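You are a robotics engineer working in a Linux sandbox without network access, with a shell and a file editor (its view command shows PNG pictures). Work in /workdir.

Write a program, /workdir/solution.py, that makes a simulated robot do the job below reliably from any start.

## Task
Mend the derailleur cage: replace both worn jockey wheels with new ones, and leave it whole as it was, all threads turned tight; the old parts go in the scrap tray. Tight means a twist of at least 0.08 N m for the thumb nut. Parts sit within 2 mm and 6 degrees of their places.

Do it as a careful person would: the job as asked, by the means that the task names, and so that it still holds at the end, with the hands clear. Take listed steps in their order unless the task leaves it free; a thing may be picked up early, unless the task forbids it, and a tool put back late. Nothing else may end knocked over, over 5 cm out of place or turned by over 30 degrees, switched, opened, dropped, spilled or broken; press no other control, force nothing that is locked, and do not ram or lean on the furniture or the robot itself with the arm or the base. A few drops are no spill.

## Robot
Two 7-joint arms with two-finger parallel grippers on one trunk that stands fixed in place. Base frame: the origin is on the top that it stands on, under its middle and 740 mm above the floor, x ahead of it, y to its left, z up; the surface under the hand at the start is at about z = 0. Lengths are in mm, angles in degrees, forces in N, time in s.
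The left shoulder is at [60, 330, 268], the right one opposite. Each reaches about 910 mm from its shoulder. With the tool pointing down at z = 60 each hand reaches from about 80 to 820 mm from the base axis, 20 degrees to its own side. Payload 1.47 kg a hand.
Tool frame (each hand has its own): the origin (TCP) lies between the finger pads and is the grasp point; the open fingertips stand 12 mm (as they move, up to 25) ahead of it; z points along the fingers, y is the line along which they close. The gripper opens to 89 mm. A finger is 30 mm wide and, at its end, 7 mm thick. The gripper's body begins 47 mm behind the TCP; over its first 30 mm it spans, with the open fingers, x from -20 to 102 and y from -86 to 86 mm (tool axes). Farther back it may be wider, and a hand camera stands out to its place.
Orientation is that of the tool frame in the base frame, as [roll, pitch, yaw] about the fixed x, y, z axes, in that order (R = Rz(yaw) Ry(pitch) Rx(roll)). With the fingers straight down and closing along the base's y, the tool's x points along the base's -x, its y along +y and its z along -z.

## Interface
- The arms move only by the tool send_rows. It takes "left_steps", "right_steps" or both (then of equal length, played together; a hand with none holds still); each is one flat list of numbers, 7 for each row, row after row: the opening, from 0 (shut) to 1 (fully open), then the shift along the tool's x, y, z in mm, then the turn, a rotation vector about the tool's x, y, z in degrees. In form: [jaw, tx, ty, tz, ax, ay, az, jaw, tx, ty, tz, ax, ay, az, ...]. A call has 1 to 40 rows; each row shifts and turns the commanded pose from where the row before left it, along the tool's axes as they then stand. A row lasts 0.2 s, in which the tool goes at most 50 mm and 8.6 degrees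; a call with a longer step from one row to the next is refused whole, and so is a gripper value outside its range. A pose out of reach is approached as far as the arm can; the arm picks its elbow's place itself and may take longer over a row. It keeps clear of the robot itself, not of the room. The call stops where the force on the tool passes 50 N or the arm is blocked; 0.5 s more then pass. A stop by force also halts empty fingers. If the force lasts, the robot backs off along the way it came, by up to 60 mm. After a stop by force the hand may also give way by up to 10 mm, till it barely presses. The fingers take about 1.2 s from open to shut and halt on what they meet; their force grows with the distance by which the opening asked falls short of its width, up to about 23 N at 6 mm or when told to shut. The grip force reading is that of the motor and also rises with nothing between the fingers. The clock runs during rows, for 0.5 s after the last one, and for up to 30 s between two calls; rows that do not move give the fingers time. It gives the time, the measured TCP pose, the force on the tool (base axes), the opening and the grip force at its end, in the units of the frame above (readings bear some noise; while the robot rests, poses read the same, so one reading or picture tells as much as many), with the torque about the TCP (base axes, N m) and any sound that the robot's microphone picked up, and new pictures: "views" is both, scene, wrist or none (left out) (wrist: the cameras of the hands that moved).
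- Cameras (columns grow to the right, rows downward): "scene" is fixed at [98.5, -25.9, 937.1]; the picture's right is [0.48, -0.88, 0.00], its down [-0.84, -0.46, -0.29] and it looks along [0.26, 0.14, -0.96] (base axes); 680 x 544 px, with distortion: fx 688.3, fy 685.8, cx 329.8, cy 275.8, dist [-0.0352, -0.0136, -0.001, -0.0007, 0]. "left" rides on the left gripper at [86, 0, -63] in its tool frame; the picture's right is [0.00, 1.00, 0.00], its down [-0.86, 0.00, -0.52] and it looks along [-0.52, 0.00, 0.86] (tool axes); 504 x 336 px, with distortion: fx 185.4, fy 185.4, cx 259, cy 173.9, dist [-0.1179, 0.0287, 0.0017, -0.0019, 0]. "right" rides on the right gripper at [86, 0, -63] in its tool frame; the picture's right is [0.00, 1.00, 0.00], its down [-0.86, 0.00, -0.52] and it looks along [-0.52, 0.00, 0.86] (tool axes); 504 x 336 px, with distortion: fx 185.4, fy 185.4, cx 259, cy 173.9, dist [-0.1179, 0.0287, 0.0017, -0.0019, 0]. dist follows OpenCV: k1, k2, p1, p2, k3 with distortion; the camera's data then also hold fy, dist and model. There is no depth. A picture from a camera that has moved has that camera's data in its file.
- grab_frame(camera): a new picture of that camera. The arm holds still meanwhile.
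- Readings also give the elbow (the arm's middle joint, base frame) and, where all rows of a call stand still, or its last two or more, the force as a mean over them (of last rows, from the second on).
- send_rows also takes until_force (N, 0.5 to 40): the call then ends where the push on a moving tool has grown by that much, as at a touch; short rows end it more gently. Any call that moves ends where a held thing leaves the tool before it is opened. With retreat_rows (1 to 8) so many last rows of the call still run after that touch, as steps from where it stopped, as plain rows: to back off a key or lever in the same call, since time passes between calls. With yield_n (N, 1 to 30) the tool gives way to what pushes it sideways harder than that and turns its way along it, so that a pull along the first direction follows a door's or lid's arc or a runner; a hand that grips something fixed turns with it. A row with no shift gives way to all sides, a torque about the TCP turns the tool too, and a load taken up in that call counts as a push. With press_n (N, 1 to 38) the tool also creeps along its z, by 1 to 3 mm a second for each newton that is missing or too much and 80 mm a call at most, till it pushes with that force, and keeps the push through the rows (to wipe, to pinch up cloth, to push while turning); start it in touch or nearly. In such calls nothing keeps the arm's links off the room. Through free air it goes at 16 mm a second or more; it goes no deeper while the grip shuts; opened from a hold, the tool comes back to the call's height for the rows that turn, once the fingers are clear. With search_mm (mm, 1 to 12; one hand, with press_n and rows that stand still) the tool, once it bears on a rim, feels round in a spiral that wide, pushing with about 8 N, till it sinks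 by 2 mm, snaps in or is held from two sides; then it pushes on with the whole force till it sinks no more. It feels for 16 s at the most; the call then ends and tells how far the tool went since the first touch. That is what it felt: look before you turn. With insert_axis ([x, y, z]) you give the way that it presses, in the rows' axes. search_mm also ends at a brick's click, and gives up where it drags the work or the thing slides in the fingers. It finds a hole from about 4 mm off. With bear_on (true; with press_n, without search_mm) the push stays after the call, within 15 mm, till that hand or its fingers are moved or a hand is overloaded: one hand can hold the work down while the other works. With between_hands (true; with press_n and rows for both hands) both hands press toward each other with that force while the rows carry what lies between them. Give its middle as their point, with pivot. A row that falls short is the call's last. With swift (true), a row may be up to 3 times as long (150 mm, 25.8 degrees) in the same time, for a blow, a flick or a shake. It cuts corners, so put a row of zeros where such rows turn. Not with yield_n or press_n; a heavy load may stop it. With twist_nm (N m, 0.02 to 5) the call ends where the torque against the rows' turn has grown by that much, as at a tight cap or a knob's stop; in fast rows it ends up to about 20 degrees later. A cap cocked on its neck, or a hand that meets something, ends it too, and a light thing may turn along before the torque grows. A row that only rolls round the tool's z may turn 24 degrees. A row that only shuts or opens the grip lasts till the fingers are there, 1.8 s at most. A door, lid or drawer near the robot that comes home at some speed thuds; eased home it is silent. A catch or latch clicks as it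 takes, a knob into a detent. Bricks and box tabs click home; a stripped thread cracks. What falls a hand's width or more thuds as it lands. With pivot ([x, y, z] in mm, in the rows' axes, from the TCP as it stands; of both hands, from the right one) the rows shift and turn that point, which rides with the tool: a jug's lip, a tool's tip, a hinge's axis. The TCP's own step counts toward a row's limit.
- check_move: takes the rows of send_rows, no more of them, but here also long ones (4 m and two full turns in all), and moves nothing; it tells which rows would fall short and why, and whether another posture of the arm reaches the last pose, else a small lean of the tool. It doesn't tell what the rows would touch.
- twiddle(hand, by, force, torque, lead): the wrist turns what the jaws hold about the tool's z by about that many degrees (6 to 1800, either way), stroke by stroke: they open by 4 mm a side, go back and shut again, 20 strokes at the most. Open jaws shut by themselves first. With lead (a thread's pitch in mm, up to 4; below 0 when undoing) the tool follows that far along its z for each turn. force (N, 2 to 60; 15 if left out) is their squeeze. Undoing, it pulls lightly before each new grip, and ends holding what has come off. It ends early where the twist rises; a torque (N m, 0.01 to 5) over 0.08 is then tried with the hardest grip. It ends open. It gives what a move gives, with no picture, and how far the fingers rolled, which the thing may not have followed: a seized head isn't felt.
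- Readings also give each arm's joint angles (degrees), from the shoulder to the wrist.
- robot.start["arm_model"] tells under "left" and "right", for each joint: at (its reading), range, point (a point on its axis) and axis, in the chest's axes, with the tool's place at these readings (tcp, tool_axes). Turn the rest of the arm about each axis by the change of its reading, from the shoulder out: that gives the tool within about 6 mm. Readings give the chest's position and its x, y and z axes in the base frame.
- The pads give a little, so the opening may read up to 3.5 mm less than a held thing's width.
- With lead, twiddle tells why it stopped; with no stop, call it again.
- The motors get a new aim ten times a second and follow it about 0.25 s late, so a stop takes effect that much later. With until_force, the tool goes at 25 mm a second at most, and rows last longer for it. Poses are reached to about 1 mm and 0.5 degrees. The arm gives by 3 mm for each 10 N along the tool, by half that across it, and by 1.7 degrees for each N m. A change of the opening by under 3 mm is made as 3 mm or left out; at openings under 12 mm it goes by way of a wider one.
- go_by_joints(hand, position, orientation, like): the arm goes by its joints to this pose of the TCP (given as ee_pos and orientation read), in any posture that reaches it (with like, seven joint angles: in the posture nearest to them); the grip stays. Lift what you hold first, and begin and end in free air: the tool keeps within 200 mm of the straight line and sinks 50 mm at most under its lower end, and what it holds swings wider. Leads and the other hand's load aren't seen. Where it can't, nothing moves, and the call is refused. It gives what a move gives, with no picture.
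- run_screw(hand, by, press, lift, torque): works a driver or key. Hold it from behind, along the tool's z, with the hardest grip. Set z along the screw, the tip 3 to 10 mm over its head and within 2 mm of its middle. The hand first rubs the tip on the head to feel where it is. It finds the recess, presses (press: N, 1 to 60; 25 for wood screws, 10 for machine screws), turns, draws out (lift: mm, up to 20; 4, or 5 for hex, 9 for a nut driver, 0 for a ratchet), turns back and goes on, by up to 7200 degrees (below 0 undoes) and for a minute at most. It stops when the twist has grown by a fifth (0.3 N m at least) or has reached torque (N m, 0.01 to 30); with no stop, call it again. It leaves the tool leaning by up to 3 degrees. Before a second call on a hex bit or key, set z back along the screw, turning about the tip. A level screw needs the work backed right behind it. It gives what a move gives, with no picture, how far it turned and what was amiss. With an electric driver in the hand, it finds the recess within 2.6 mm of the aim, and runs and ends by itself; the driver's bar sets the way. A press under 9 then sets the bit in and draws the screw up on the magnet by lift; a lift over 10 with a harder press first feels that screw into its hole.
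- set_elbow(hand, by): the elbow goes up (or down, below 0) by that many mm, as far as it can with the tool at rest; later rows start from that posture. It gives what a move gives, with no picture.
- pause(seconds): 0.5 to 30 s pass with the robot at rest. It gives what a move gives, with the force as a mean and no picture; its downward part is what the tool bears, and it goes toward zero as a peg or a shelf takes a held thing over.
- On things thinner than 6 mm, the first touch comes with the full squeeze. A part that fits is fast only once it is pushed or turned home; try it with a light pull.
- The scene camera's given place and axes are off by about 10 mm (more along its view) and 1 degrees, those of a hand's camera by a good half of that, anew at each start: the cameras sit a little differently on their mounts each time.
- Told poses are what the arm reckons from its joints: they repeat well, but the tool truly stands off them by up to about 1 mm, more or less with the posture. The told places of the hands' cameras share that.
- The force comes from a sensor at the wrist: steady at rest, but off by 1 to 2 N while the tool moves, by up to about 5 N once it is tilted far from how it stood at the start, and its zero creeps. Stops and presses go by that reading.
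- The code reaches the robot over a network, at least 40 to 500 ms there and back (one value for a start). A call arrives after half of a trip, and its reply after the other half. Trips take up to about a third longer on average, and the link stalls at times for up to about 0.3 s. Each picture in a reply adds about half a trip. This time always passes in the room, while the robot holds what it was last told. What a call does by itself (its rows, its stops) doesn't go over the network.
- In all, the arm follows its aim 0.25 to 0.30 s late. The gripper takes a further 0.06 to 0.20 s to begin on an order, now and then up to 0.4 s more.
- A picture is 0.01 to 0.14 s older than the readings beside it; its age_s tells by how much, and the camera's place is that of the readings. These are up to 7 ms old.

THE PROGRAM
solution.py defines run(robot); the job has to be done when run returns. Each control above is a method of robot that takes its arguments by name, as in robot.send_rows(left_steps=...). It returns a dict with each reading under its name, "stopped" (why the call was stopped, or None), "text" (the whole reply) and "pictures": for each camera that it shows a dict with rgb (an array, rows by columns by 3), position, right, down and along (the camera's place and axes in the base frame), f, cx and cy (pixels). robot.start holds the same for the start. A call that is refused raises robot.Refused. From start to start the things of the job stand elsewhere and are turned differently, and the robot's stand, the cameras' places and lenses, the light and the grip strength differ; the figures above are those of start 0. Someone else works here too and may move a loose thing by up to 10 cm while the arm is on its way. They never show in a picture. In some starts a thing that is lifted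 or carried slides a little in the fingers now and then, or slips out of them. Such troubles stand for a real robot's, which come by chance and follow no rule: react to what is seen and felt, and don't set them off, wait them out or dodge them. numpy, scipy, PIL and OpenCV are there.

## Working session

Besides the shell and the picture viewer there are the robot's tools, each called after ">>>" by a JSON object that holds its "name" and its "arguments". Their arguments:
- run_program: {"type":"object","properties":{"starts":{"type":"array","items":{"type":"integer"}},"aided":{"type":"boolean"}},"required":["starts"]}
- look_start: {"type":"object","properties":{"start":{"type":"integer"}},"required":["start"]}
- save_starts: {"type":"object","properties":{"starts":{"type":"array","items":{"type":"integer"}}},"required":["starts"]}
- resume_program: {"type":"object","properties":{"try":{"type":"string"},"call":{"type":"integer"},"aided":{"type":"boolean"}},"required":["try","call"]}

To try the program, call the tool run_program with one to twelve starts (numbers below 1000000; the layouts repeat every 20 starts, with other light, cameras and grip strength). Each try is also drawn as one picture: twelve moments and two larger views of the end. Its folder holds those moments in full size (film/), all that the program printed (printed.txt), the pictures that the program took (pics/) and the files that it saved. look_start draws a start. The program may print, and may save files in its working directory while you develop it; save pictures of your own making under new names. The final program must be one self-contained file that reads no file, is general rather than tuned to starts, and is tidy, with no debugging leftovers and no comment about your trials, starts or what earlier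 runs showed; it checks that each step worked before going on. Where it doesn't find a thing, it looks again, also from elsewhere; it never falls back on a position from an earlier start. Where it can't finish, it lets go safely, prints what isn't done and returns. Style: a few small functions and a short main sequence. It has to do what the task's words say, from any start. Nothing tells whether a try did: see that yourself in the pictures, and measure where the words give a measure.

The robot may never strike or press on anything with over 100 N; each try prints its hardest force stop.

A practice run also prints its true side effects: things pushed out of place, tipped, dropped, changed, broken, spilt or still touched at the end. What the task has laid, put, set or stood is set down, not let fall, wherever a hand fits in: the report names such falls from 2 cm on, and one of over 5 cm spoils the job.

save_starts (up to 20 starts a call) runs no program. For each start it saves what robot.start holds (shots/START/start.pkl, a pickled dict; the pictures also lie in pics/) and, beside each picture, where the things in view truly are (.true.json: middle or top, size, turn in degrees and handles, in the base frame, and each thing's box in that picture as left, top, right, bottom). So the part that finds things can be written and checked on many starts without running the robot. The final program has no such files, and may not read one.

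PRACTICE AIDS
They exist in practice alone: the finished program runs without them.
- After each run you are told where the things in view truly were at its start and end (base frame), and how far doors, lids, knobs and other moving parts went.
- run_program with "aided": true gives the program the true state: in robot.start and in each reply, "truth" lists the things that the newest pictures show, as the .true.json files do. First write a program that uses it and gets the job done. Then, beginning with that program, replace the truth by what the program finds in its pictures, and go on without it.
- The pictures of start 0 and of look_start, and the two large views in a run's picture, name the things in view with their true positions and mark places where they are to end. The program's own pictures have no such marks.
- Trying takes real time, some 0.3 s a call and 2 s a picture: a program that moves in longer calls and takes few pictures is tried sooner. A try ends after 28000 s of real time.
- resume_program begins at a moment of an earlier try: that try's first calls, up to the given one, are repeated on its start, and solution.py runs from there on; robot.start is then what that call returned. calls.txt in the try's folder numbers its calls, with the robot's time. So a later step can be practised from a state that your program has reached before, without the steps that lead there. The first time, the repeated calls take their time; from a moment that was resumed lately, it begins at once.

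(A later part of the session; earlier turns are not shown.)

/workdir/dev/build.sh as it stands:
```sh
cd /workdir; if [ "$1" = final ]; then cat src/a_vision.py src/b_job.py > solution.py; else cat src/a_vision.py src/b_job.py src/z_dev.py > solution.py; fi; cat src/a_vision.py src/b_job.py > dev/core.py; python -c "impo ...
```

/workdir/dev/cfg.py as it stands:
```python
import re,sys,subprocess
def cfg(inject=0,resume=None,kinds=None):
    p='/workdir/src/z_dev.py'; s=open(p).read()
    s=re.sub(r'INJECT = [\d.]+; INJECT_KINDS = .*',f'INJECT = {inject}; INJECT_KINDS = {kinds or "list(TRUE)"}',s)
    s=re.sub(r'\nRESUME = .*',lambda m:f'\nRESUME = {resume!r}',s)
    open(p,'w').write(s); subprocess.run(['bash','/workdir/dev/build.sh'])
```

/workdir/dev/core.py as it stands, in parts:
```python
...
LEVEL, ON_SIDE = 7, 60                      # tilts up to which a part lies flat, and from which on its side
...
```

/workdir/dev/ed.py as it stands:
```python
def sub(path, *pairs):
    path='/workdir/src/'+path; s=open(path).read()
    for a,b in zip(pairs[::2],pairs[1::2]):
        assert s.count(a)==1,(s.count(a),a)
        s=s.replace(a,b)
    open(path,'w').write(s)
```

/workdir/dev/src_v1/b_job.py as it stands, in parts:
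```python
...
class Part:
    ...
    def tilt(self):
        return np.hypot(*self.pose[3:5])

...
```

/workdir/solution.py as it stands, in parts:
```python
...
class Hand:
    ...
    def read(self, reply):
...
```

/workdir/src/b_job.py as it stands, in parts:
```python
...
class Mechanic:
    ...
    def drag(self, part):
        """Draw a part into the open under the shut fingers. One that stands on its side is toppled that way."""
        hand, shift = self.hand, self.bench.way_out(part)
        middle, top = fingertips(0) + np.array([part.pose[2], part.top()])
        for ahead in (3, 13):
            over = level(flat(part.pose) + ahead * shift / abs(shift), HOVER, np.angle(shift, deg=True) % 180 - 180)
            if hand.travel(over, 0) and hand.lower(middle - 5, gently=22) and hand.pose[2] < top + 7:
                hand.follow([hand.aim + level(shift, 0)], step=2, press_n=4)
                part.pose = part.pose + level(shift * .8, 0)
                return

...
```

>>> {"name": "resume_program", "arguments": {"try": "030_start7", "call": 318, "aided": true}}

```text
start 7: the program ran to its end; ended at 1174 s after 64 calls; force stops 0; side effects: none; picture: runs/036_start7/film.png
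truly, at the start (base frame, mm): new jockey wheel middle [238.0, 205.0, 15.0], turned -90.0 degrees; new jockey wheel middle [238.0, 120.0, 15.0], turned -90.0 degrees; cage plate middle [330.0, 160.0, 52.0], turned -90.0 degrees; thumb nut middle [330.0, 195.0, 59.0], turned -90.0 degrees; thumb nut middle [330.0, 125.0, 59.0], turned -90.0 degrees; worn jockey wheel middle [330.0, 195.0, 44.0], turned -90.0 degrees; worn jockey wheel middle [330.0, 125.0, 44.0], turned -90.0 degrees; scrap tray top [295.0, -68.0, 3.0], turned -90.0 degrees; leaflet middle [623.0, 151.0, 133.0], turned -90.0 degrees; scrap tray middle [295.0, -68.0, 11.0], turned -90.0 degrees; sixteen-tooth cog middle [168.0, 560.0, 21.0], turned -90.0 degrees; side lens middle [310.0, -185.0, 15.0], turned -90.0 degrees; lamp lens middle [405.0, -225.0, 15.0], turned -90.0 degrees; seventeen-tooth cog middle [235.0, 662.0, 21.0], turned -90.0 degrees; leaflet middle [398.0, 750.0, 133.0], turned -90.0 degrees; side lens middle [310.0, -235.0, 15.0], turned -90.0 degrees
truly, at the end (base frame, mm): 
30   SPOT bearing shield True 0.76 (325+74j) 0.68 [328.   72.3  10.3] tilt 29 true ([328.0, 74.0, 10.0], 85.0, 160)
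33   pick bearing shield False hang 0.0 w 30.5
38   DRAG bearing shield [328.4  72.7   7.5   0.    0.   -3.2] (-0-35j)
clock 1174 cpu 10 calls 64
```

```bash
cd /workdir; cut -c1-260 runs/036_start7/moves.txt
```

```text
BRING bearing shield g
    1 send  [385.4  89.6 101.4] yaw 0.1 F [ 0.3 -0.2  0. ] w 88.8 J3 5.5 t 1044.4 
    3 send  [385.3 161.2  99.1] yaw -0.1 F [ 0.3 -0.1  0.1] w 88.8 J3 6.8 t 1046.5 
  measure bearing shield guess [329.7 125.    6. ] ->  None true None
    5 send  [274.6 161.2  99.3] yaw -180.2 F [ 0.3 -0.1  0.1] w 88.8 J3 -21.8 t 1053.4 
    7 send  [273.8  88.1  99. ] yaw -180.2 F [0.2 0.  0.3] w 88.8 J3 -23.7 t 1055.6 
  measure bearing shield guess [329.7 125.    6. ] ->  None true None
    9 send  [274.5  87.8 150.1] yaw -180.2 F [ 0.1 -0.3  0.1] w 88.8 J3 -23.9 t 1058.4 
    10 go_b  [380.   79.6 169.8] yaw -0.1 F [ 0.1 -0.2  0. ] w 88.8 J3 2.1 t 1063.3 
    11 send  [292.4  69.3 201.6] yaw -0.1 F [0.3 0.  0.1] w 88.8 J3 6.3 t 1065.0 
    13 send  [293.  229.1 201.3] yaw -0.2 F [ 0.7 -0.1  0.1] w 88.8 J3 7.7 t 1067.6 
    15 send  [282.7 139.2 201.4] yaw -90.0 F [ 0.2  0.1 -0.1] w 88.8 J3 -1.5 t 1071.6 
    17 send  [272.4 149.5 201.2] yaw -179.7 F [ 0.2  0.  -0.1] w 88.8 J3 -10.7 t 1075.8 
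    19 send  [248.  149.8 111.3] yaw -180.1 F [ 0.7 -0.2  0.4] w 88.8 J3 -8.4 t 1078.0 
    21 send  [282.3 114.4 110.5] yaw -89.9 F [0.3 0.  0. ] w 88.8 J3 3.0 t 1082.1 
    23 send  [319.5 199.2 111.9] yaw 0.0 F [ 0.6 -0.7  0.3] w 88.8 J3 14.5 t 1086.2 
    25 send  [318.2  98.6 110.4] yaw 0.0 F [-0.1 -0.2  0.1] w 88.8 J3 15.6 t 1088.8 
    27 send  [383.5  35.2 100.5] yaw 0.0 F [ 0.5 -0.3 -0.3] w 88.8 J3 9.3 t 1094.2 
    29 send  [382.2 109.5  99.7] yaw -0.1 F [ 0.5 -0.3 -0.3] w 88.8 J3 10.9 t 1096.3 
  measure bearing shield guess [328.   72.3  10.3] -> 0.99 [328.7  72.7   7.4   0.    0.   -3.8] true None
  SPOT bearing shield True 0.76 (325+74j) 0.68 [328.   72.3  10.3] tilt 29 true ([328.0, 74.0, 10.0], 85.0, 160)
    31 send  [328.7  72.5 105.4] yaw -89.8 F [ 0.4 -0.1 -0.1] w 30.5 J3 1.9 t 1101.2 
    32 send {'until_force': 5} [328.7  72.6  38.1] yaw -89.7 F [ 0.2 -0.2  0.2] w 30.5 J3 -0.3 t 1104.9 
    33 send {'until_force': 3} [328.8  72.8  34.1] yaw -89.7 F [ 0.2 -0.4  0.4] w 30.5 J3 -0.2 t 1106.9 ["stopped in row 5 (right hand): the force on the tool changed by as much as was asked; the commanded pose now lies on the row's line, as far along as the t
  pick bearing shield False hang 0.0 w 30.5
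    34 send  [329.   72.8 100.4] yaw -89.7 F [ 0.3 -0.2  0. ] w 30.5 J3 0.3 t 1108.5 
    35 send  [383.3  36.5  99.5] yaw -0.1 F [ 0.3  0.  -0.1] w 88.8 J3 9.8 t 1112.0 
    37 send  [383.7 109.4  99.9] yaw -0.2 F [ 0.6 -0.2 -0.2] w 88.8 J3 8.5 t 1114.1 
  measure bearing shield guess [328.7  72.7   7.4] -> 1.00 [328.4  72.7   7.5   0.    0.   -3.2] true None
  DRAG bearing shield [328.4  72.7   7.5   0.    0.   -3.2] (-0-35j)
    39 send  [328.2  69.6 100.2] yaw -90.2 F [0.3 0.1 0. ] w 0.0 J3 -0.7 t 1119.3 
    40 send {'until_force': 5} [329.1  69.4  49.8] yaw -90.1 F [0.3 0.1 0.1] w 0.0 J3 -3.2 t 1122.5 
    41 send {'until_force': 3} [328.7  70.   37.3] yaw -90.1 F [ 0.3 -0.3  0.5] w 0.0 J3 -2.9 t 1125.6 ["stopped in row 10 (right hand): the force on the tool changed by as much as was asked; the commanded pose now lies on the row's line, as far along as the t
    42 send  [329.1  37.7  32.5] yaw -90.0 F [0.  1.8 4.9] w 0.0 J3 -3.1 t 1130.1 
    43 send  [328.1  36.6  96.1] yaw -90.1 F [0.4 0.  0. ] w 0.0 J3 -2.9 t 1132.3 
    44 send  [383.1   6.7 101.2] yaw -0.1 F [ 0.3 -0.1  0.2] w 88.8 J3 3.9 t 1136.5 
    46 send  [383.   81.7  99.4] yaw -0.1 F [ 0.1 -0.2  0.5] w 88.8 J3 2.8 t 1138.7 
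  measure bearing shield guess [328.4  44.7   7.5] -> 1.11 [329.4  44.4   5.9  -0.    0.   -0.5] true None
    48 send  [329.   44.6 103.9] yaw -60.2 F [0.4 0.  0. ] w 30.5 J3 -1.7 t 1142.7 
    49 send {'until_force': 5} [329.3  44.6  35.3] yaw -60.0 F [0.4 0.1 0.1] w 30.5 J3 -0.8 t 1146.5 
    50 send {'until_force': 3} [329.4  44.5  29.1] yaw -60.0 F [ 0.  -0.4  0.6] w 30.8 J3 -0.7 t 1148.8 ["stopped in row 7 (right hand): the force on the tool changed by as much as was asked; the commanded pose now lies on the row's line, as far along as the t
    51 send  [329.4  44.5  29.2] yaw -60.0 F [ 0.2 -0.2  0.3] w 30.8 J3 -0.7 t 1150.1 
    52 send  [329.4  44.5  30.1] yaw -60.0 F [0.3 0.  0.1] w 22.0 J3 -0.7 t 1152.3 
    53 send {'until_force': 20} [329.5  44.9  55.2] yaw -60.0 F [ 0.2  0.1 -0.3] w 22.0 J3 -0.5 t 1154.4 
  pick bearing shield True hang 25.1 w 22.0
    54 send  [329.3  44.8  58. ] yaw -60.0 F [0.3 0.  0. ] w 22.0 J3 -0.5 t 1155.6 
    55 send  [330.2 123.8  96.7] yaw -60.0 F [ 0.3 -0.1  0.1] w 22.0 J3 1.9 t 1157.8 
    56 send {'until_force': 5} [330.1 123.9  88.7] yaw -60.0 F [0.4 0.  0.1] w 22.0 J3 1.9 t 1159.2 
    57 send {'until_force': 3} [330.7 124.2  73.3] yaw -60.0 F [0.3 0.2 0.6] w 22.0 J3 2.0 t 1162.7 ["stopped in row 12 (right hand): the force on the tool changed by as much as was asked; the commanded pose now lies on the row's line, as far along as the tool
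    58 send  [330.8 124.2  73.3] yaw -60.0 F [0.2 0.  0.1] w 26.8 J3 2.0 t 1164.4 
    59 send  [330.  123.7  98.9] yaw -60.0 F [0.7 0.  0.2] w 26.8 J3 2.4 t 1165.6 
  seat bearing shield True
    60 send  [384.7  87.5 100.5] yaw 0.0 F [-0.1  0.1 -0.2] w 88.8 J3 10.9 t 1168.2 
    62 send  [386.  160.5 100.5] yaw -0.2 F [ 0.2 -0.3  0.2] w 88.8 J3 9.6 t 1170.3 
  measure bearing shield guess [330.3 124.   49. ] -> 0.88 [330.2 124.1  47.9   0.    0.   -6.8] true None
    64 send  [385.1 161.  199.1] yaw -0.2 F [ 0.2 -0.1  0.1] w 88.8 J3 11.5 t 1173.9 
offset [array([0., 0., 0.])]
```

View /workdir/runs/036_start7/film.png

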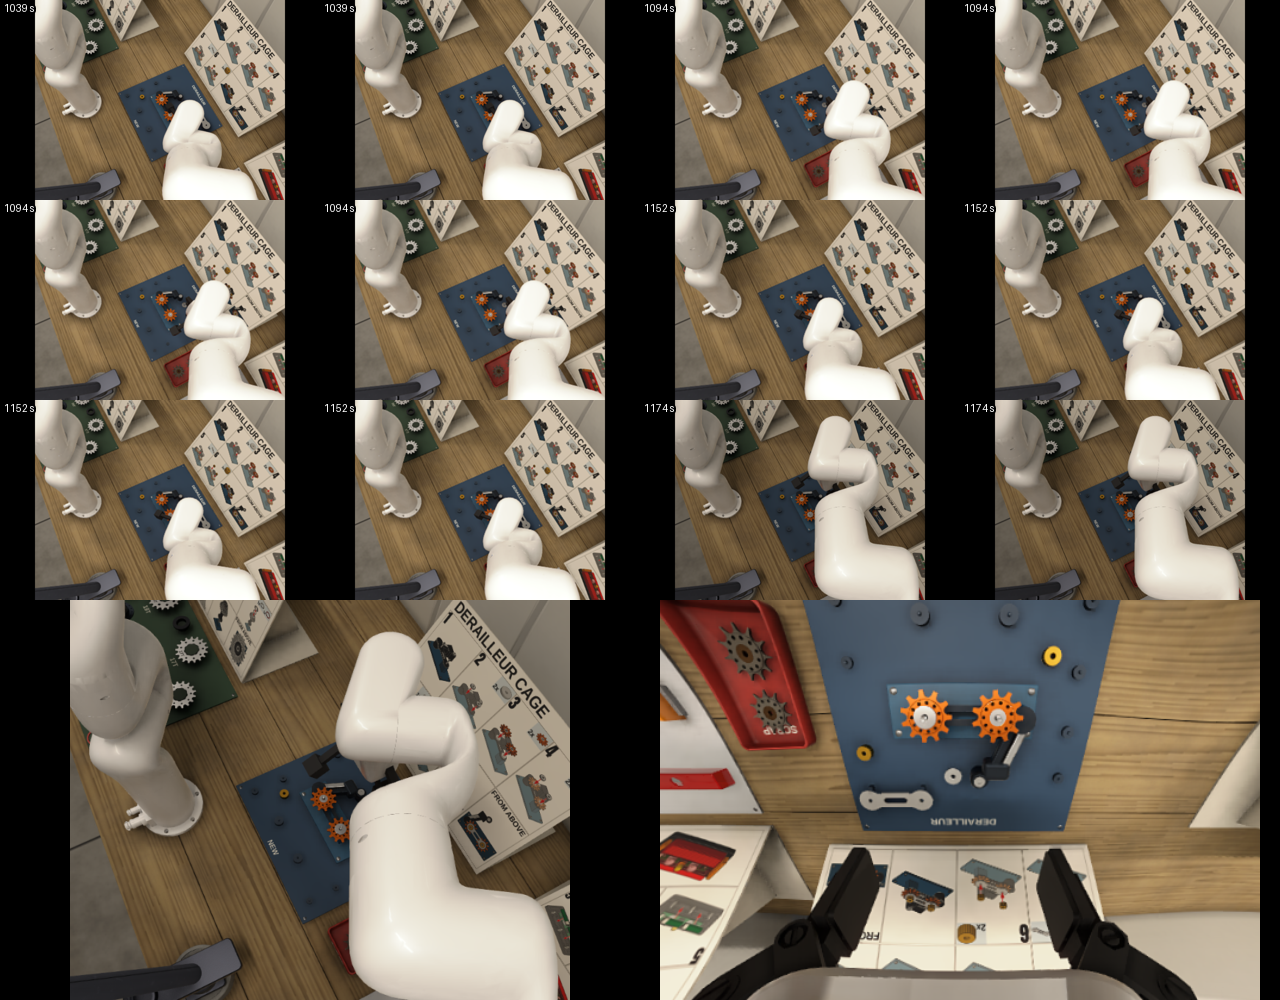

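```bash
cd /workdir; for r in 031_start9 032_start8 034_start202; do grep "^RESUME" runs/$r/solution.py; echo; done
cat > dev/same.py <<'E'
import sys,re
from cfg import cfg
s=open(f'/workdir/runs/{sys.argv[1]}/solution.py').read()
cfg(0,eval(re.search(r'\nRESUME = (.*)',s).group(1)))
E
cd dev; python same.py 034_start202
```

```text
RESUME = {'mount': [-2.859, -2.211, -9.292, -0.062, -0.342, 0.409], 'origin': (329.3+109.8j), 'log': '024_start9', 'do': 'job.nuts[0].pose=level(377-9j,9); job.nuts[1].pose=level(273+202j,9); job.plate.pose=level(441.5+21j,13.5,90); job.shields[0].pose=level(326+17j,49); job.take_off(job.shields[0])'}

RESUME = {'mount': [0.944, -3.099, 1.229, -0.791, -0.065, 0.265], 'origin': (331.5+110.1j), 'log': '024_start8', 'do': 'job.nuts[0].pose=level(377-9j,9); job.nuts[1].pose=level(273+204j,9); job.plate.pose=level(442+21j,13.5,90); job.shields[0].pose=level(326.5-3j,6); job.shields[1].pose=level(362+110j,49); job.take_off(job.shields[1])'}

RESUME = {'mount': [2.38, -0.598, 0.727, 0.396, 0.081, -0.634], 'origin': (328.8+159.7j), 'log': '026_start202', 'do': 'job.nuts[0].pose=level(373+40j,9); job.nuts[1].pose=level(276+248j,59); job.hand.take_posture(READY); park_left_arm(job.robot); job.take_off(job.nuts[1])'}
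```

>>> {"name": "resume_program", "arguments": {"try": "025_start202", "call": 62, "aided": true}}

```text
start 202: the program ran to its end; ended at 793 s after 147 calls; force stops 0; side effects: none; picture: runs/037_start202/film.png
truly, at the start (base frame, mm): new jockey wheel middle [238.0, 205.0, 15.0], turned -90.0 degrees; new jockey wheel middle [238.0, 120.0, 15.0], turned -90.0 degrees; cage plate middle [330.0, 160.0, 52.0], turned -90.0 degrees; thumb nut middle [330.0, 195.0, 59.0], turned -90.0 degrees; thumb nut middle [330.0, 125.0, 59.0], turned -90.0 degrees; worn jockey wheel middle [330.0, 195.0, 44.0], turned -90.0 degrees; worn jockey wheel middle [330.0, 125.0, 44.0], turned -90.0 degrees; scrap tray top [295.0, -68.0, 3.0], turned -90.0 degrees; leaflet middle [625.0, 140.0, 133.0], turned -92.0 degrees; scrap tray middle [295.0, -68.0, 11.0], turned -90.0 degrees; leaflet middle [399.0, 750.0, 133.0], turned -90.0 degrees; lamp lens middle [405.0, -225.0, 15.0], turned -90.0 degrees; side lens middle [310.0, -185.0, 15.0], turned -90.0 degrees; seventeen-tooth cog middle [235.0, 662.0, 21.0], turned -90.0 degrees; side lens middle [310.0, -235.0, 15.0], turned -90.0 degrees; lockring middle [242.0, 750.0, 14.0], turned -90.0 degrees
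truly, at the end (base frame, mm): new jockey wheel middle [238.0, 205.0, 15.0], turned -87.0 degrees; new jockey wheel middle [238.0, 120.0, 15.0], turned -90.0 degrees; cage plate middle [330.0, 160.0, 52.0], turned -90.0 degrees; thumb nut middle [277.0, 267.0, 13.0], turned 142.0 degrees; thumb nut middle [375.0, 39.0, 9.0], turned 160.0 degrees; worn jockey wheel middle [330.0, 195.0, 44.0], turned -90.0 degrees; worn jockey wheel middle [330.0, 125.0, 44.0], turned -90.0 degrees; scrap tray top [295.0, -68.0, 3.0], turned -90.0 degrees; sixteen-tooth cog middle [168.0, 560.0, 21.0], turned -90.0 degrees; scrap tray middle [295.0, -68.0, 11.0], turned -90.0 degrees; fourteen-tooth cog middle [62.0, 853.0, 21.0], turned -90.0 degrees; leaflet middle [625.0, 140.0, 133.0], turned -92.0 degrees; thirteen-tooth cog middle [62.0, 647.0, 21.0], turned -90.0 degrees; twelve-tooth cog middle [58.0, 552.0, 21.0], turned -90.0 degrees; fifteen-tooth cog middle [58.0, 948.0, 21.0], turned -90.0 degrees; nineteen-tooth cog middle [235.0, 840.0, 21.0], turned -90.0 degrees
31   SPOT thumb nut True 0.35 (256+237j) 0.49 [256.3 234.5  13.1] tilt 88 true ([257.0, 235.0, 13.0], 145.0, 90)
31   DRAG thumb nut [256.3 234.5  13.1  92.9 -37.3   0. ] (12+16j)
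40   DRAG thumb nut [255.2 236.4  12.7  90.5 -35.5  -6.2] (12+16j)
53   measure thumb nut guess [264.5 249.4  12.7] -> 0.79 [266.7 252.8  13.4  91.2 -37.6  -4.1] true ([268.0, 253.0, 13.0], 55.0, 90)
53   DRAG thumb nut [266.7 252.8  13.4  91.2 -37.6  -4.1] (-12-16j)
66   measure thumb nut guess [256.9 240.1  13.4] -> 0.75 [266.5 251.8  14.3  96.5 -37.1  -2.4] true ([267.0, 252.0, 13.0], 145.0, 90)
66   DRAG thumb nut [266.5 251.8  14.3  96.5 -37.1  -2.4] (12+16j)
79   DRAG thumb nut [275.3 264.   13.2  90.3 -37.3   0.4] (-12-16j)
92   measure thumb nut guess [265.6 251.3  13.2] -> 0.74 [274.3 262.8  14.7  95.8 -36.9   3. ] true ([275.0, 263.0, 13.0], -34.0, 90)
92   DRAG thumb nut [274.3 262.8  14.7  95.8 -36.9   3. ] (-12-16j)
101   DRAG thumb nut [272.8 261.4  13.3  86.3 -37.4  -1.3] (-12-16j)
114   measure thumb nut guess [263.1 248.7  13.3] -> 0.84 [267.1 254.   13.5  93.3 -36.5  -6.9] true ([268.0, 254.0, 13.0], 54.0, 90)
114   DRAG thumb nut [267.1 254.   13.5  93.3 -36.5  -6.9] (-12-16j)
128   measure thumb nut guess [257.5 241.1  13.5] -> 0.77 [266.4 252.6  13.3  95.8 -38.    4. ] true ([267.0, 253.0, 13.0], 143.0, 90)
128   DRAG thumb nut [266.4 252.6  13.3  95.8 -38.    4. ] (12+16j)
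142   measure thumb nut guess [276.3 265.1  13.3] -> 0.84 [277.7 267.1  12.8  92.  -36.8   1. ] true ([279.0, 267.0, 13.0], 144.0, 90)
142   DRAG thumb nut [277.7 267.1  12.8  92.  -36.8   1. ] (-12-16j)
Traceback (most recent call last):
  File "solution.py", line 726, in take_off
    self.bring(part, self.is_aside, self.lay_aside)
    ~~~~~~~~~~^^^^^^^^^^^^^^^^^^^^^^^^^^^^^^^^^^^^^
  File "solution.py", line 824, in g
    r = f(self, *a)
  File "solution.py", line 723, in bring
    raise Stuck(f'a {part.kind.name} could not be put in place')
<run_path>.Stuck: a thumb nut could not be put in place
clock 793 cpu 34 calls 147
```

```bash
cd /workdir; sed -n '/def drag/,/def carry/p' runs/034_start202/solution.py; sed -n '/SPOT/,$p' runs/034_start202/moves.txt | cut -c1-170 | head -50; echo; sed -n '/SPOT/,$p' runs/037_start202/moves.txt | cut -c1-170 | head -60; cat runs/033_start202/printed.txt
```

```text
    def drag(self, part):
        """Draw a part into the open under the shut fingers. A nut on its side is toppled that way."""
        hand, shift = self.hand, self.bench.way_out(part)
        over = level(flat(part.pose) + 13 * shift / abs(shift), HOVER, np.angle(shift, deg=True) % 180 - 180)
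        if hand.travel(over, 0) and hand.lower(part.pose[2] + fingertips(0) - 5, gently=22):
            hand.follow([hand.aim + level(shift, 0)], step=2, press_n=4)
            part.pose = part.pose + level(shift * .8, 0)

    def carry(self, point, yaw):
  SPOT thumb nut True 0.34 (256+237j) 0.49 [256.1 234.   13.8] tilt 88 true ([257.0, 235.0, 13.0], 145.0, 90)
  DRAG thumb nut [256.1 234.   13.8  87.3 -35.    0. ] (11+16j)
    32 send  [263.3 245.1 100.3] yaw -125.1 F [-0.6 -0.3  0.1] w 0.0 J3 -3.6 t 539.4 
    33 send {'until_force': 5} [263.8 244.8  55.9] yaw -125.1 F [-0.4 -0.3 -0.1] w 0.0 J3 -5.0 t 542.0 
    34 send {'until_force': 3} [264.2 245.4  45.4] yaw -125.1 F [-0.8 -0.1  0.6] w 0.0 J3 -4.8 t 544.7 ["stopped in row 10 (right hand): the force on the tool changed by 
    35 send  [275.1 260.7  40.5] yaw -125.1 F [-0.6 -0.2 -0.3] w 0.0 J3 -4.6 t 547.5 
    36 send  [275.3 260.5 100.4] yaw -125.1 F [-0.5 -0.3 -0.5] w 0.0 J3 -4.5 t 548.6 
    37 send  [320.1 210.7 101. ] yaw -0.1 F [-0.4  0.1  0.1] w 88.8 J3 18.2 t 552.6 
    39 send  [320.7 284.3 100.2] yaw -0.2 F [-0.7  0.1 -0.1] w 88.8 J3 17.4 t 554.2 
  measure thumb nut guess [265.3 247.1  13.8] -> 1.04 [258.4 240.5   8.    0.    0.   -6.1] true ([260.0, 241.0, 9.0], -122.0, 0)
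    41 send  [319.6 283.9 200.1] yaw -0.2 F [-0.3 -0.2 -0.2] w 88.8 J3 18.8 t 557.5 
offset [array([0., 0., 0.])]

  SPOT thumb nut True 0.35 (256+237j) 0.49 [256.3 234.5  13.1] tilt 88 true ([257.0, 235.0, 13.0], 145.0, 90)
  DRAG thumb nut [256.3 234.5  13.1  92.9 -37.3   0. ] (12+16j)
    32 send  [258.6 236.9 101.3] yaw -127.6 F [-0.4 -0.6 -0.4] w 0.0 J3 -3.8 t 539.6 
    33 send {'until_force': 5} [258.6 236.8  54.9] yaw -127.4 F [-0.7 -0.3 -0.1] w 0.0 J3 -3.2 t 542.3 
    34 send {'until_force': 3} [258.  237.   45.3] yaw -127.4 F [-0.7 -0.2  0.5] w 0.0 J3 -4.9 t 544.8 ["stopped in row 9 (right hand): the force on the tool changed by a
    35 send  [270.2 253.9  45.8] yaw -127.4 F [-0.5  0.3  3.6] w 0.0 J3 -4.7 t 547.5 
    36 send  [270.3 252.3  97.8] yaw -127.4 F [-0.9 -0.4 -0.9] w 0.0 J3 -4.6 t 548.7 
    37 send  [321.1 211.   99.1] yaw 0.0 F [-0.5  0.1  0. ] w 88.8 J3 18.4 t 552.7 
    39 send  [320.9 284.9  99.8] yaw -0.1 F [-0.8 -0.2 -0.1] w 88.8 J3 17.7 t 554.3 
  measure thumb nut guess [266.  247.3  13.1] -> 0.72 [255.2 236.4  12.7  90.5 -35.5  -6.2] true ([256.0, 236.0, 13.0], -35.0, 90)
  DRAG thumb nut [255.2 236.4  12.7  90.5 -35.5  -6.2] (12+16j)
    41 send  [256.9 239.6 100. ] yaw -125.7 F [-0.3 -0.2  0. ] w 0.0 J3 -3.7 t 560.2 
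    42 send {'until_force': 5} [257.3 239.   54.4] yaw -125.6 F [-0.6 -0.2 -0.2] w 0.0 J3 -5.0 t 562.8 
    43 send {'until_force': 3} [257.5 239.4  45.4] yaw -125.6 F [-0.7 -0.3  0.5] w 0.0 J3 -4.8 t 565.4 ["stopped in row 9 (right hand): the force on the tool changed by a
    44 send  [268.4 255.8  45.3] yaw -125.6 F [-1.5 -1.4  3. ] w 0.0 J3 -4.6 t 568.2 
    45 send  [268.6 255.8  97.7] yaw -125.5 F [-0.8 -0.3  0. ] w 0.0 J3 -4.6 t 569.5 
    46 send  [319.7 212.9 100.1] yaw -0.1 F [-1.1 -0.2 -0.2] w 88.8 J3 18.1 t 573.5 
    48 send  [320.3 286.1  99.9] yaw 0.0 F [-0.7 -0.3 -0.1] w 88.8 J3 17.4 t 575.0 
  measure thumb nut guess [264.5 249.4  12.7] -> 0.42 [267.5 254.9   1.3  -0.    0.    1.7] true ([268.0, 253.0, 13.0], 55.0, 90)
    50 send  [209.7 286.   99.8] yaw -179.8 F [-0.8  0.3 -0.4] w 88.8 J3 -15.4 t 582.2 
    52 send  [209.3 212.1 100.4] yaw -179.8 F [-0.5  0.2 -0.1] w 88.8 J3 -16.5 t 583.7 
  measure thumb nut guess [264.5 249.4  12.7] -> 0.79 [266.7 252.8  13.4  91.2 -37.6  -4.1] true ([268.0, 253.0, 13.0], 55.0, 90)
  DRAG thumb nut [266.7 252.8  13.4  91.2 -37.6  -4.1] (-12-16j)
    54 send  [264.9 250.4  99.8] yaw -127.7 F [-0.8  0.3 -0.4] w 0.0 J3 -8.1 t 587.9 
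    55 send {'until_force': 5} [264.6 250.4  56. ] yaw -127.8 F [-0.6  0.1 -0.1] w 0.0 J3 -7.3 t 590.5 
    56 send {'until_force': 3} [264.7 250.5  45.4] yaw -127.8 F [-0.7  0.   0.2] w 0.0 J3 -7.1 t 593.0 ["stopped in row 9 (right hand): the force on the tool changed by a
    57 send  [253.1 235.4  45.9] yaw -127.7 F [-0.3 -0.6  4.8] w 0.0 J3 -7.1 t 595.8 
    58 send  [252.7 234.7  97.1] yaw -127.8 F [-0.8 -0.3 -0.5] w 0.0 J3 -7.1 t 597.1 
    59 send  [312.4 203.6 100.5] yaw 0.0 F [-0.8  0.2 -0.3] w 88.8 J3 15.8 t 601.1 
    61 send  [312.8 276.5  99.7] yaw -0.1 F [-0.2  0.4 -0.1] w 88.8 J3 15.4 t 602.7 
  measure thumb nut guess [256.9 240.1  13.4] -> 0.44 [266.  252.   12.3  26.9   3.9  -7.1] true ([267.0, 252.0, 13.0], 145.0, 90)
    63 send  [201.8 276.3 100.3] yaw -180.0 F [-0.6 -0.2 -0.1] w 88.8 J3 -16.8 t 609.8 
    65 send  [202.6 203.8 101.2] yaw -179.9 F [-0.5  0.2 -0.2] w 88.8 J3 -20.4 t 612.2 
  measure thumb nut guess [256.9 240.1  13.4] -> 0.75 [266.5 251.8  14.3  96.5 -37.1  -2.4] true ([267.0, 252.0, 13.0], 145.0, 90)
  DRAG thumb nut [266.5 251.8  14.3  96.5 -37.1  -2.4] (12+16j)
    67 send  [268.  253.4  98.1] yaw -127.4 F [-1.1  0.1  0.2] w 0.0 J3 -9.4 t 617.0 
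    68 send {'until_force': 5} [268.  254.   57.6] yaw -127.4 F [-1.1 -0.3  0. ] w 0.0 J3 -8.6 t 619.6 
    69 send {'until_force': 3} [267.6 254.4  45.4] yaw -127.4 F [-0.7 -0.1  0.4] w 0.0 J3 -10.0 t 622.5 ["stopped in row 11 (right hand): the force on the tool changed by
    70 send  [279.2 269.5  45.1] yaw -127.3 F [-1.8 -1.7  4.3] w 0.0 J3 -9.7 t 625.3 
    71 send  [280.2 268.7  98. ] yaw -127.4 F [-0.6 -0.2 -0.4] w 0.0 J3 -9.9 t 626.5 
    72 send  [331.  228.7 100.2] yaw -0.1 F [-0.4  0.  -0.4] w 88.8 J3 14.0 t 630.5 
    74 send  [331.  301.7  99.9] yaw -0.2 F [-0.9  0.1  0.1] w 88.8 J3 13.6 t 632.1 
  measure thumb nut guess [276.2 264.5  14.3] -> 0.43 [275.9 262.5   8.   -0.    0.    0.5] true ([276.0, 264.0, 13.0], 54.0, 90)
    76 send  [220.9 301.2 100. ] yaw -180.3 F [-0.5 -0.2 -0.1] w 88.8 J3 -18.8 t 639.2 
    78 send  [220.4 227.5 100. ] yaw -179.6 F [-0.8  0.  -0.3] w 88.8 J3 -21.8 t 640.9 
  measure thumb nut guess [276.2 264.5  14.3] -> 0.85 [275.3 264.   13.2  90.3 -37.3   0.4] true ([276.0, 264.0, 13.0], 54.0, 90)
  DRAG thumb nut [275.3 264.   13.2  90.3 -37.3   0.4] (-12-16j)
    80 send  [273.8 261.6  99.8] yaw -126.9 F [-0.8 -0.1  0.2] w 0.0 J3 -10.6 t 644.3 
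    81 send {'until_force': 5} [273.5 261.9  55.4] yaw -127.1 F [-0.9 -0.2  0.1] w 0.0 J3 -9.7 t 646.9 
    82 send {'until_force': 3} [273.5 262.4  45.3] yaw -127.1 F [-0.7  0.1  0.8] w 0.0 J3 -9.5 t 649.7 ["stopped in row 10 (right hand): the force on the tool changed by 
    83 send  [263.3 248.1  45.8] yaw -127.1 F [0.4 0.2 5.3] w 0.0 J3 -9.5 t 652.4 
    84 send  [261.7 245.5  96.6] yaw -127.1 F [-0.7 -0.4 -0.5] w 0.0 J3 -9.6 t 653.6 
    85 send  [321.1 215.1 100. ] yaw 0.1 F [-0.7 -0.4  0.2] w 88.8 J3 13.8 t 657.6 
    87 send  [320.8 288.8  99.9] yaw -0.1 F [-0.7 -0.4  0.2] w 88.8 J3 13.5 t 659.2 
  measure thumb nut guess [265.6 251.3  13.2] -> 0.42 [275.3 262.1   7.9   0.   -0.   -1.1] true ([275.0, 263.0, 13.0], -34.0, 90)
    89 send  [210.5 288.1  99.2] yaw -180.3 F [-0.3 -0.3 -0.1] w 88.8 J3 -18.7 t 666.4 
    91 send  [210.3 214.4 100.1] yaw -180.1 F [-0.5  0.1  0. ] w 88.8 J3 -22.4 t 668.1 
  measure thumb nut guess [265.6 251.3  13.2] -> 0.74 [274.3 262.8  14.7  95.8 -36.9   3. ] true ([275.0, 263.0, 13.0], -34.0, 90)
  DRAG thumb nut [274.3 262.8  14.7  95.8 -36.9   3. ] (-12-16j)
    93 send  [272.8 260.5 100.6] yaw -127.0 F [-0.7 -0.4  0. ] w 0.0 J3 -10.9 t 672.1 
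Traceback (most recent call last):
  File "solution.py", line 867, in run
    try: (resumed if RESUME else _run)(s)
         ~~~~~~~~~~~~~~~~~~~~~~~~~~~~~^^^
  File "solution.py", line 860, in resumed
    try: exec(RESUME['do'], dict(globals(), job=job))
         ~~~~^^^^^^^^^^^^^^^^^^^^^^^^^^^^^^^^^^^^^^^^
  File "<string>", line 1, in <module>
NameError: name 's' is not defined
clock 487 cpu 1 calls 3
```

```bash
cd /workdir/dev; python - <<'E'
import ed
ed.sub('b_job.py','        for ahead in (3, 13):\n','        for ahead in [13] if tilt(part.pose) > ON_SIDE else [3, 13]:\n')
E
python same.py 034_start202
```

```text
(no output)
```

>>> {"name": "resume_program", "arguments": {"try": "025_start202", "call": 62, "aided": true}}

```text
start 202: the program ran to its end; ended at 557 s after 41 calls; force stops 0; side effects: none; picture: runs/038_start202/film.png
truly, at the start (base frame, mm): new jockey wheel middle [238.0, 205.0, 15.0], turned -90.0 degrees; new jockey wheel middle [238.0, 120.0, 15.0], turned -90.0 degrees; cage plate middle [330.0, 160.0, 52.0], turned -90.0 degrees; thumb nut middle [330.0, 195.0, 59.0], turned -90.0 degrees; thumb nut middle [330.0, 125.0, 59.0], turned -90.0 degrees; worn jockey wheel middle [330.0, 195.0, 44.0], turned -90.0 degrees; worn jockey wheel middle [330.0, 125.0, 44.0], turned -90.0 degrees; scrap tray top [295.0, -68.0, 3.0], turned -90.0 degrees; leaflet middle [625.0, 140.0, 133.0], turned -92.0 degrees; scrap tray middle [295.0, -68.0, 11.0], turned -90.0 degrees; leaflet middle [399.0, 750.0, 133.0], turned -90.0 degrees; lamp lens middle [405.0, -225.0, 15.0], turned -90.0 degrees; side lens middle [310.0, -185.0, 15.0], turned -90.0 degrees; seventeen-tooth cog middle [235.0, 662.0, 21.0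], turned -90.0 degrees; side lens middle [310.0, -235.0, 15.0], turned -90.0 degrees; lockring middle [242.0, 750.0, 14.0], turned -90.0 degrees
truly, at the end (base frame, mm): new jockey wheel middle [238.0, 205.0, 15.0], turned -87.0 degrees; new jockey wheel middle [238.0, 120.0, 15.0], turned -90.0 degrees; cage plate middle [330.0, 160.0, 52.0], turned -90.0 degrees; thumb nut middle [261.0, 239.0, 9.0], turned -127.0 degrees; thumb nut middle [375.0, 39.0, 9.0], turned 160.0 degrees; worn jockey wheel middle [330.0, 195.0, 44.0], turned -90.0 degrees; worn jockey wheel middle [330.0, 125.0, 44.0], turned -90.0 degrees; scrap tray top [295.0, -68.0, 3.0], turned -90.0 degrees; leaflet middle [625.0, 140.0, 133.0], turned -92.0 degrees; sixteen-tooth cog middle [168.0, 560.0, 21.0], turned -90.0 degrees; fourteen-tooth cog middle [62.0, 853.0, 21.0], turned -90.0 degrees; thirteen-tooth cog middle [62.0, 647.0, 21.0], turned -90.0 degrees; scrap tray middle [295.0, -68.0, 11.0], turned -90.0 degrees; fifteen-tooth cog middle [58.0, 948.0, 21.0], turned -90.0 degrees; twelve-tooth cog middle [58.0, 552.0, 21.0], turned -90.0 degrees; nineteen-tooth cog middle [235.0, 840.0, 21.0], turned -90.0 degrees
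31   SPOT thumb nut True 0.33 (256+237j) 0.50 [256.5 234.6  13.2] tilt 87 true ([257.0, 235.0, 13.0], 145.0, 90)
31   DRAG thumb nut [256.5 234.6  13.2  93.4 -37.1   0. ] (12+16j)
clock 557 cpu 9 calls 41
```

```bash
cd /workdir/dev; python same.py 031_start9
```

```text
(no output)
```

>>> {"name": "resume_program", "arguments": {"try": "024_start9", "call": 105, "aided": true}}

```text
start 9: the program ran to its end; ended at 594 s after 37 calls; force stops 0; side effects: none; picture: runs/039_start9/film.png
truly, at the start (base frame, mm): new jockey wheel middle [238.0, 155.0, 15.0], turned -90.0 degrees; new jockey wheel middle [238.0, 70.0, 15.0], turned -90.0 degrees; cage plate middle [330.0, 110.0, 52.0], turned -90.0 degrees; thumb nut middle [330.0, 145.0, 59.0], turned -90.0 degrees; thumb nut middle [330.0, 75.0, 59.0], turned -90.0 degrees; worn jockey wheel middle [330.0, 145.0, 44.0], turned -90.0 degrees; worn jockey wheel middle [330.0, 75.0, 44.0], turned -90.0 degrees; scrap tray top [295.0, -118.0, 3.0], turned -90.0 degrees; scrap tray middle [295.0, -118.0, 11.0], turned -90.0 degrees; leaflet middle [634.0, 175.0, 133.0], turned -90.0 degrees; side lens middle [310.0, -235.0, 15.0], turned -90.0 degrees; leaflet middle [398.0, 700.0, 133.0], turned -90.0 degrees; lamp lens middle [405.0, -275.0, 15.0], turned -90.0 degrees; side lens middle [310.0, -285.0, 15.0], turned -90.0 degrees; seventeen-tooth cog middle [235.0, 612.0, 21.0], turned -90.0 degrees; circuit board middle [222.0, -282.0, 18.0], turned -90.0 degrees
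truly, at the end (base frame, mm): bearing shield middle [330.0, 145.0, 49.0], turned -90.0 degrees; new jockey wheel middle [238.0, 155.0, 15.0], turned -90.0 degrees; bearing shield middle [329.0, 25.0, 10.0], turned -91.0 degrees; new jockey wheel middle [238.0, 70.0, 15.0], turned -90.0 degrees; cage plate middle [441.0, 21.0, 14.0], turned -90.0 degrees; thumb nut middle [272.0, 202.0, 9.0], turned -130.0 degrees; thumb nut middle [406.0, -7.0, 9.0], turned -122.0 degrees; worn jockey wheel middle [330.0, 145.0, 44.0], turned -90.0 degrees; worn jockey wheel middle [330.0, 75.0, 44.0], turned -90.0 degrees; scrap tray top [295.0, -118.0, 3.0], turned -90.0 degrees; scrap tray middle [295.0, -118.0, 11.0], turned -90.0 degrees; leaflet middle [634.0, 175.0, 133.0], turned -90.0 degrees; side lens middle [310.0, -235.0, 15.0], turned -90.0 degrees; leaflet middle [398.0, 700.0, 133.0], turned -90.0 degrees; sixteen-tooth cog middle [168.0, 510.0, 21.0], turned -90.0 degrees; lamp lens middle [405.0, -275.0, 15.0], turned -90.0 degrees
27   SPOT bearing shield True 0.15 (333+32j) 0.34 [329.4  36.1  19.5] tilt 88 true ([330.0, 37.0, 20.0], 0.0, 90)
27   DRAG bearing shield [329.4  36.1  19.5  88.5   0.3   0. ] -20j
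36   measure bearing shield guess [329.5  20.1  19.5] -> 0.98 [328.7  24.8   7.8   0.   -0.   -3.3] true ([329.0, 25.0, 10.0], -91.0, 22)
clock 594 cpu 7 calls 37
```

```bash
cd /workdir/dev; python same.py 032_start8
```

```text
(no output)
```

>>> {"name": "resume_program", "arguments": {"try": "024_start8", "call": 152, "aided": true}}

```text
start 8: the program ran to its end; ended at 726 s after 56 calls; force stops 0; side effects: none; picture: runs/040_start8/film.png
truly, at the start (base frame, mm): new jockey wheel middle [238.0, 155.0, 15.0], turned -90.0 degrees; new jockey wheel middle [238.0, 69.0, 15.0], turned -95.0 degrees; cage plate middle [330.0, 110.0, 52.0], turned -90.0 degrees; thumb nut middle [330.0, 145.0, 59.0], turned -90.0 degrees; thumb nut middle [330.0, 75.0, 59.0], turned -90.0 degrees; worn jockey wheel middle [330.0, 145.0, 44.0], turned -90.0 degrees; worn jockey wheel middle [330.0, 75.0, 44.0], turned -90.0 degrees; scrap tray top [295.0, -118.0, 3.0], turned -90.0 degrees; scrap tray middle [295.0, -118.0, 11.0], turned -90.0 degrees; leaflet middle [615.0, 44.0, 133.0], turned -90.0 degrees; leaflet middle [399.0, 700.0, 133.0], turned -90.0 degrees; side lens middle [310.0, -235.0, 15.0], turned -90.0 degrees; lamp lens middle [405.0, -275.0, 15.0], turned -90.0 degrees; side lens middle [310.0, -285.0, 15.0], turned -90.0 degrees; circuit board middle [222.0, -282.0, 18.0], turned -90.0 degrees
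truly, at the end (base frame, mm): bearing shield middle [395.0, 90.0, 6.0], turned 77.0 degrees; new jockey wheel middle [238.0, 155.0, 15.0], turned -90.0 degrees; bearing shield middle [325.0, -3.0, 6.0], turned -90.0 degrees; new jockey wheel middle [238.0, 69.0, 15.0], turned -95.0 degrees; cage plate middle [441.0, 21.0, 14.0], turned -90.0 degrees; thumb nut middle [272.0, 204.0, 9.0], turned -112.0 degrees; thumb nut middle [376.0, -9.0, 9.0], turned -120.0 degrees; worn jockey wheel middle [330.0, 145.0, 44.0], turned -89.0 degrees; worn jockey wheel middle [330.0, 75.0, 44.0], turned -87.0 degrees; scrap tray top [295.0, -118.0, 3.0], turned -90.0 degrees; leaflet middle [615.0, 44.0, 133.0], turned -90.0 degrees; scrap tray middle [295.0, -118.0, 11.0], turned -90.0 degrees; leaflet middle [399.0, 700.0, 133.0], turned -90.0 degrees; sixteen-tooth cog middle [168.0, 510.0, 21.0], turned -90.0 degrees; seventeen-tooth cog middle [235.0, 612.0, 21.0], turned -90.0 degrees; lockring middle [242.0, 700.0, 14.0], turned -90.0 degrees
26   SPOT bearing shield True 0.31 (382+132j) 0.48 [376.6 131.5  14.1] tilt 61 true ([375.0, 131.0, 14.0], 117.0, 61)
26   DRAG bearing shield [376.6 131.5  14.1  55.  -31.6   0. ] (-10-14j)
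37   pick bearing shield False hang 0.0 w 31.2
42   DRAG bearing shield [372.8 129.6   6.   -0.    0.    3.4] (25-43j)
clock 726 cpu 9 calls 56
```

```bash
cd /workdir; grep -lE "measure thumb nut.*, 1[6-8][0-9]\)$" runs/*/moves.txt; grep -E "measure thumb nut.*, 1[6-8][0-9]\)$" runs/*/moves.txt | cut -c1-220 | head -30; echo; grep -E "measure cage plate.*, 1[6-8][0-9]\)$" runs/*/moves.txt | cut -c1-220 | head; echo;  grep -E "measure new wheel.*, 1[6-8][0-9]\)$" runs/*/moves.txt | cut -c1-220 | head; echo; grep -E "measure bearing.*, 1[6-8][0-9]\)$" runs/*/moves.txt | cut -c1-220 | head -20
```

```text
runs/018_start21/moves.txt
runs/022_start19/moves.txt
runs/030_start3/moves.txt
runs/030_start6/moves.txt
runs/018_start21/moves.txt:  measure thumb nut guess [380.1  15.4  13.8] -> 1.05 [383.3  16.1   8.9   0.    0.   -1.3] true ([384.0, 16.0, 9.0], -157.0, 180)
runs/018_start21/moves.txt:  measure thumb nut guess [383.3  16.1   8.9] -> 1.05 [383.2  16.    9.3  -0.    0.    2.1] true ([384.0, 16.0, 9.0], -157.0, 180)
runs/018_start21/moves.txt:  measure thumb nut guess [329.1  25.1  63. ] -> 0.87 [328.7  24.7  57.9   0.    0.   -4.4] true ([330.0, 25.0, 59.0], 123.0, 180)
runs/018_start21/moves.txt:  measure thumb nut guess [328.7  24.7  57.9] -> 0.92 [329.5  25.4  58.2   0.    0.    1.6] true ([330.0, 25.0, 59.0], 118.0, 180)
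runs/018_start21/moves.txt:  measure thumb nut guess [329.5  25.4  58.2] -> 0.91 [329.3  25.1  58.2  -0.   -0.   -2. ] true ([330.0, 25.0, 59.0], 108.0, 180)
runs/022_start19/moves.txt:  measure thumb nut guess [274.  105.   12.9] -> 1.04 [270.3 107.5   8.6   0.    0.   -2.3] true ([271.0, 109.0, 9.0], 66.0, 180)
runs/022_start19/moves.txt:  measure thumb nut guess [270.3 107.5   8.6] -> 1.06 [270.1 107.5   9.3   0.    0.    1.3] true ([271.0, 109.0, 9.0], 66.0, 180)
runs/022_start19/moves.txt:  measure thumb nut guess [268.6 119.4  12.3] -> 1.06 [273.9 121.2   8.2  -0.   -0.    1.5] true ([274.0, 123.0, 9.0], 39.0, 180)
runs/022_start19/moves.txt:  measure thumb nut guess [274.  121.3   8.2] -> 1.03 [274.  119.    8.8  -0.   -0.    1.2] true ([275.0, 120.0, 9.0], 39.0, 180)
runs/022_start19/moves.txt:  measure thumb nut guess [329.8 143.9  63. ] -> 0.87 [329.9 143.5  58.    0.    0.   -2.4] true ([330.0, 145.0, 59.0], -29.0, 180)
runs/022_start19/moves.txt:  measure thumb nut guess [329.9 143.5  58. ] -> 0.92 [329.8 143.3  57.6   0.    0.    0.3] true ([330.0, 145.0, 59.0], 125.0, 180)
runs/022_start19/moves.txt:  measure thumb nut guess [329.8 143.3  57.6] -> 0.87 [329.9 143.5  58.1   0.    0.    0.5] true ([330.0, 145.0, 59.0], -82.0, 180)
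runs/030_start3/moves.txt:  measure thumb nut guess [255.7 120.3  58.5] -> 0.25 [267.6 116.7  46.7  88.2  47.5   6.4] true ([195.0, 140.0, 9.0], 165.0, 180)
runs/030_start3/moves.txt:  measure thumb nut guess [255.7 120.3  58.5] -> 0.51 [264.6 117.1  44.1 181.1  77.4  -9.1] true ([195.0, 140.0, 9.0], 165.0, 180)
runs/030_start3/moves.txt:  measure thumb nut guess [196.4 140.6   8.7] -> 1.00 [196.3 140.4   8.5   0.    0.    3.6] true ([195.0, 140.0, 9.0], 165.0, 180)
runs/030_start6/moves.txt:  measure thumb nut guess [381.9  50.1  12.7] -> 1.04 [375.   45.3   8.5   0.    0.    2.4] true ([375.0, 46.0, 9.0], 28.0, 180)

runs/024_start8/moves.txt:  measure cage plate guess [441.5  20.7  52. ] -> 0.29 [462.1  16.3  65.6   9.1  57.9 102.1] true ([412.0, 36.0, 11.0], -97.0, 164)
runs/024_start8/moves.txt:  measure cage plate guess [441.5  20.7  52. ] -> 0.56 [424.4  32.5  37.8  -8.  -28.4  91.2] true ([412.0, 36.0, 11.0], -97.0, 164)
runs/024_start8/moves.txt:  measure cage plate guess [413.   36.6  11.5] -> 1.02 [413.1  36.6  10.6   0.1 -17.   83.3] true ([412.0, 36.0, 11.0], -97.0, 164)
runs/024_start8/moves.txt:  measure cage plate guess [441.7  20.3  13.5] -> 1.08 [442.4  20.4  13.5  -0.   -0.   89.8] true ([441.0, 21.0, 14.0], -90.0, 180)


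runs/022_start19/moves.txt:  measure bearing shield guess [355.1  58.2  47.9] -> 0.24 [344.5  48.5  42.3  -9.5  45.1  -9.2] true ([385.0, 120.0, 6.0], 103.0, 180)
runs/022_start19/moves.txt:  measure bearing shield guess [355.1  58.2  47.9] -> 0.20 [344.8  50.6  39.   -0.   -0.    3.2] true ([385.0, 120.0, 6.0], 103.0, 180)
runs/022_start19/moves.txt:  measure bearing shield guess [384.8 119.3   6.1] -> 1.08 [385.1 118.5   4.6   0.    0.   -3.3] true ([385.0, 120.0, 6.0], 103.0, 180)
runs/022_start19/moves.txt:  measure bearing shield guess [385.1 118.5   4.6] -> 1.04 [384.8 119.2   5.6   0.    0.    0.2] true ([385.0, 120.0, 6.0], 103.0, 180)
runs/022_start19/moves.txt:  measure bearing shield guess [384.8 119.2   5.6] -> 1.05 [384.8 118.7   5.7   0.    0.    1.8] true ([385.0, 120.0, 6.0], 103.0, 180)
runs/022_start19/moves.txt:  measure bearing shield guess [398.8  94.5   5.7] -> 1.03 [395.2 103.1   6.6  -0.    0.    3.4] true ([396.0, 104.0, 6.0], 103.0, 180)
runs/022_start19/moves.txt:  measure bearing shield guess [329.9 144.2   6.6] -> 0.57 [341.2 128.2   1.6  -0.    0.    2.7] true ([342.0, 136.0, 49.0], 108.0, 180)
runs/022_start19/moves.txt:  measure bearing shield guess [329.9 144.2   6.6] -> 0.48 [339.9 151.4   4.4 -15.7  37.    5.8] true ([342.0, 136.0, 49.0], 108.0, 180)
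runs/022_start19/moves.txt:  measure bearing shield guess [342.  135.2  49.3] -> 0.94 [342.  134.9  48.3  -0.   -0.   -1. ] true ([342.0, 136.0, 49.0], 108.0, 180)
runs/022_start19/moves.txt:  measure bearing shield guess [329.8 143.9  49. ] -> 0.78 [329.8 144.   48.2  -0.   -0.   -3. ] true ([330.0, 145.0, 49.0], 55.0, 180)
runs/022_start25/moves.txt:  measure bearing shield guess [277.   -6.7  10.8] -> 0.90 [277.4  -6.7  11.    0.    0.    0.2] true ([277.0, -6.0, 11.0], 113.0, 180)
runs/022_start25/moves.txt:  measure bearing shield guess [277.4  -6.7  11. ] -> 0.92 [277.2  -6.7  11.3   0.    0.    3.5] true ([277.0, -6.0, 11.0], 113.0, 180)
runs/022_start25/moves.txt:  measure bearing shield guess [277.2 -46.7  11.3] -> 0.17 [268.1 -37.7   5.5  -0.   -0.    0.1] true ([277.0, -6.0, 11.0], 113.0, 180)
runs/022_start25/moves.txt:  measure bearing shield guess [277.2 -46.7  11.3] -> 0.15 [263.8 -37.8   3.6   0.    0.    2.7] true ([277.0, -6.0, 11.0], 113.0, 180)
runs/022_start25/moves.txt:  measure bearing shield guess [277.2  -6.4  11.6] -> 0.89 [277.2  -6.7  11.7   0.    0.    3.9] true ([277.0, -6.0, 11.0], 113.0, 180)
runs/022_start25/moves.txt:  measure bearing shield guess [277.2  -6.7  11.7] -> 0.91 [277.   -6.7  11.3   0.    0.    2.9] true ([277.0, -6.0, 11.0], 113.0, 180)
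runs/022_start25/moves.txt:  measure bearing shield guess [277.  -46.7  11.3] -> 0.16 [271.7 -33.8   2.5   0.    0.   -0.4] true ([277.0, -6.0, 11.0], 113.0, 180)
runs/022_start25/moves.txt:  measure bearing shield guess [277.  -46.7  11.3] -> 0.15 [283.2 -37.4   2.9  -0.    0.    0.4] true ([277.0, -6.0, 11.0], 113.0, 180)
runs/022_start25/moves.txt:  measure bearing shield guess [277.2  -6.4  11.8] -> 0.93 [277.4  -6.5  10.6   0.   -0.   -3.4] true ([277.0, -6.0, 11.0], 113.0, 180)
runs/022_start25/moves.txt:  measure bearing shield guess [277.4  -6.5  10.6] -> 0.94 [277.1  -6.5  11.   -0.    0.   -2.9] true ([277.0, -6.0, 11.0], 113.0, 180)
```

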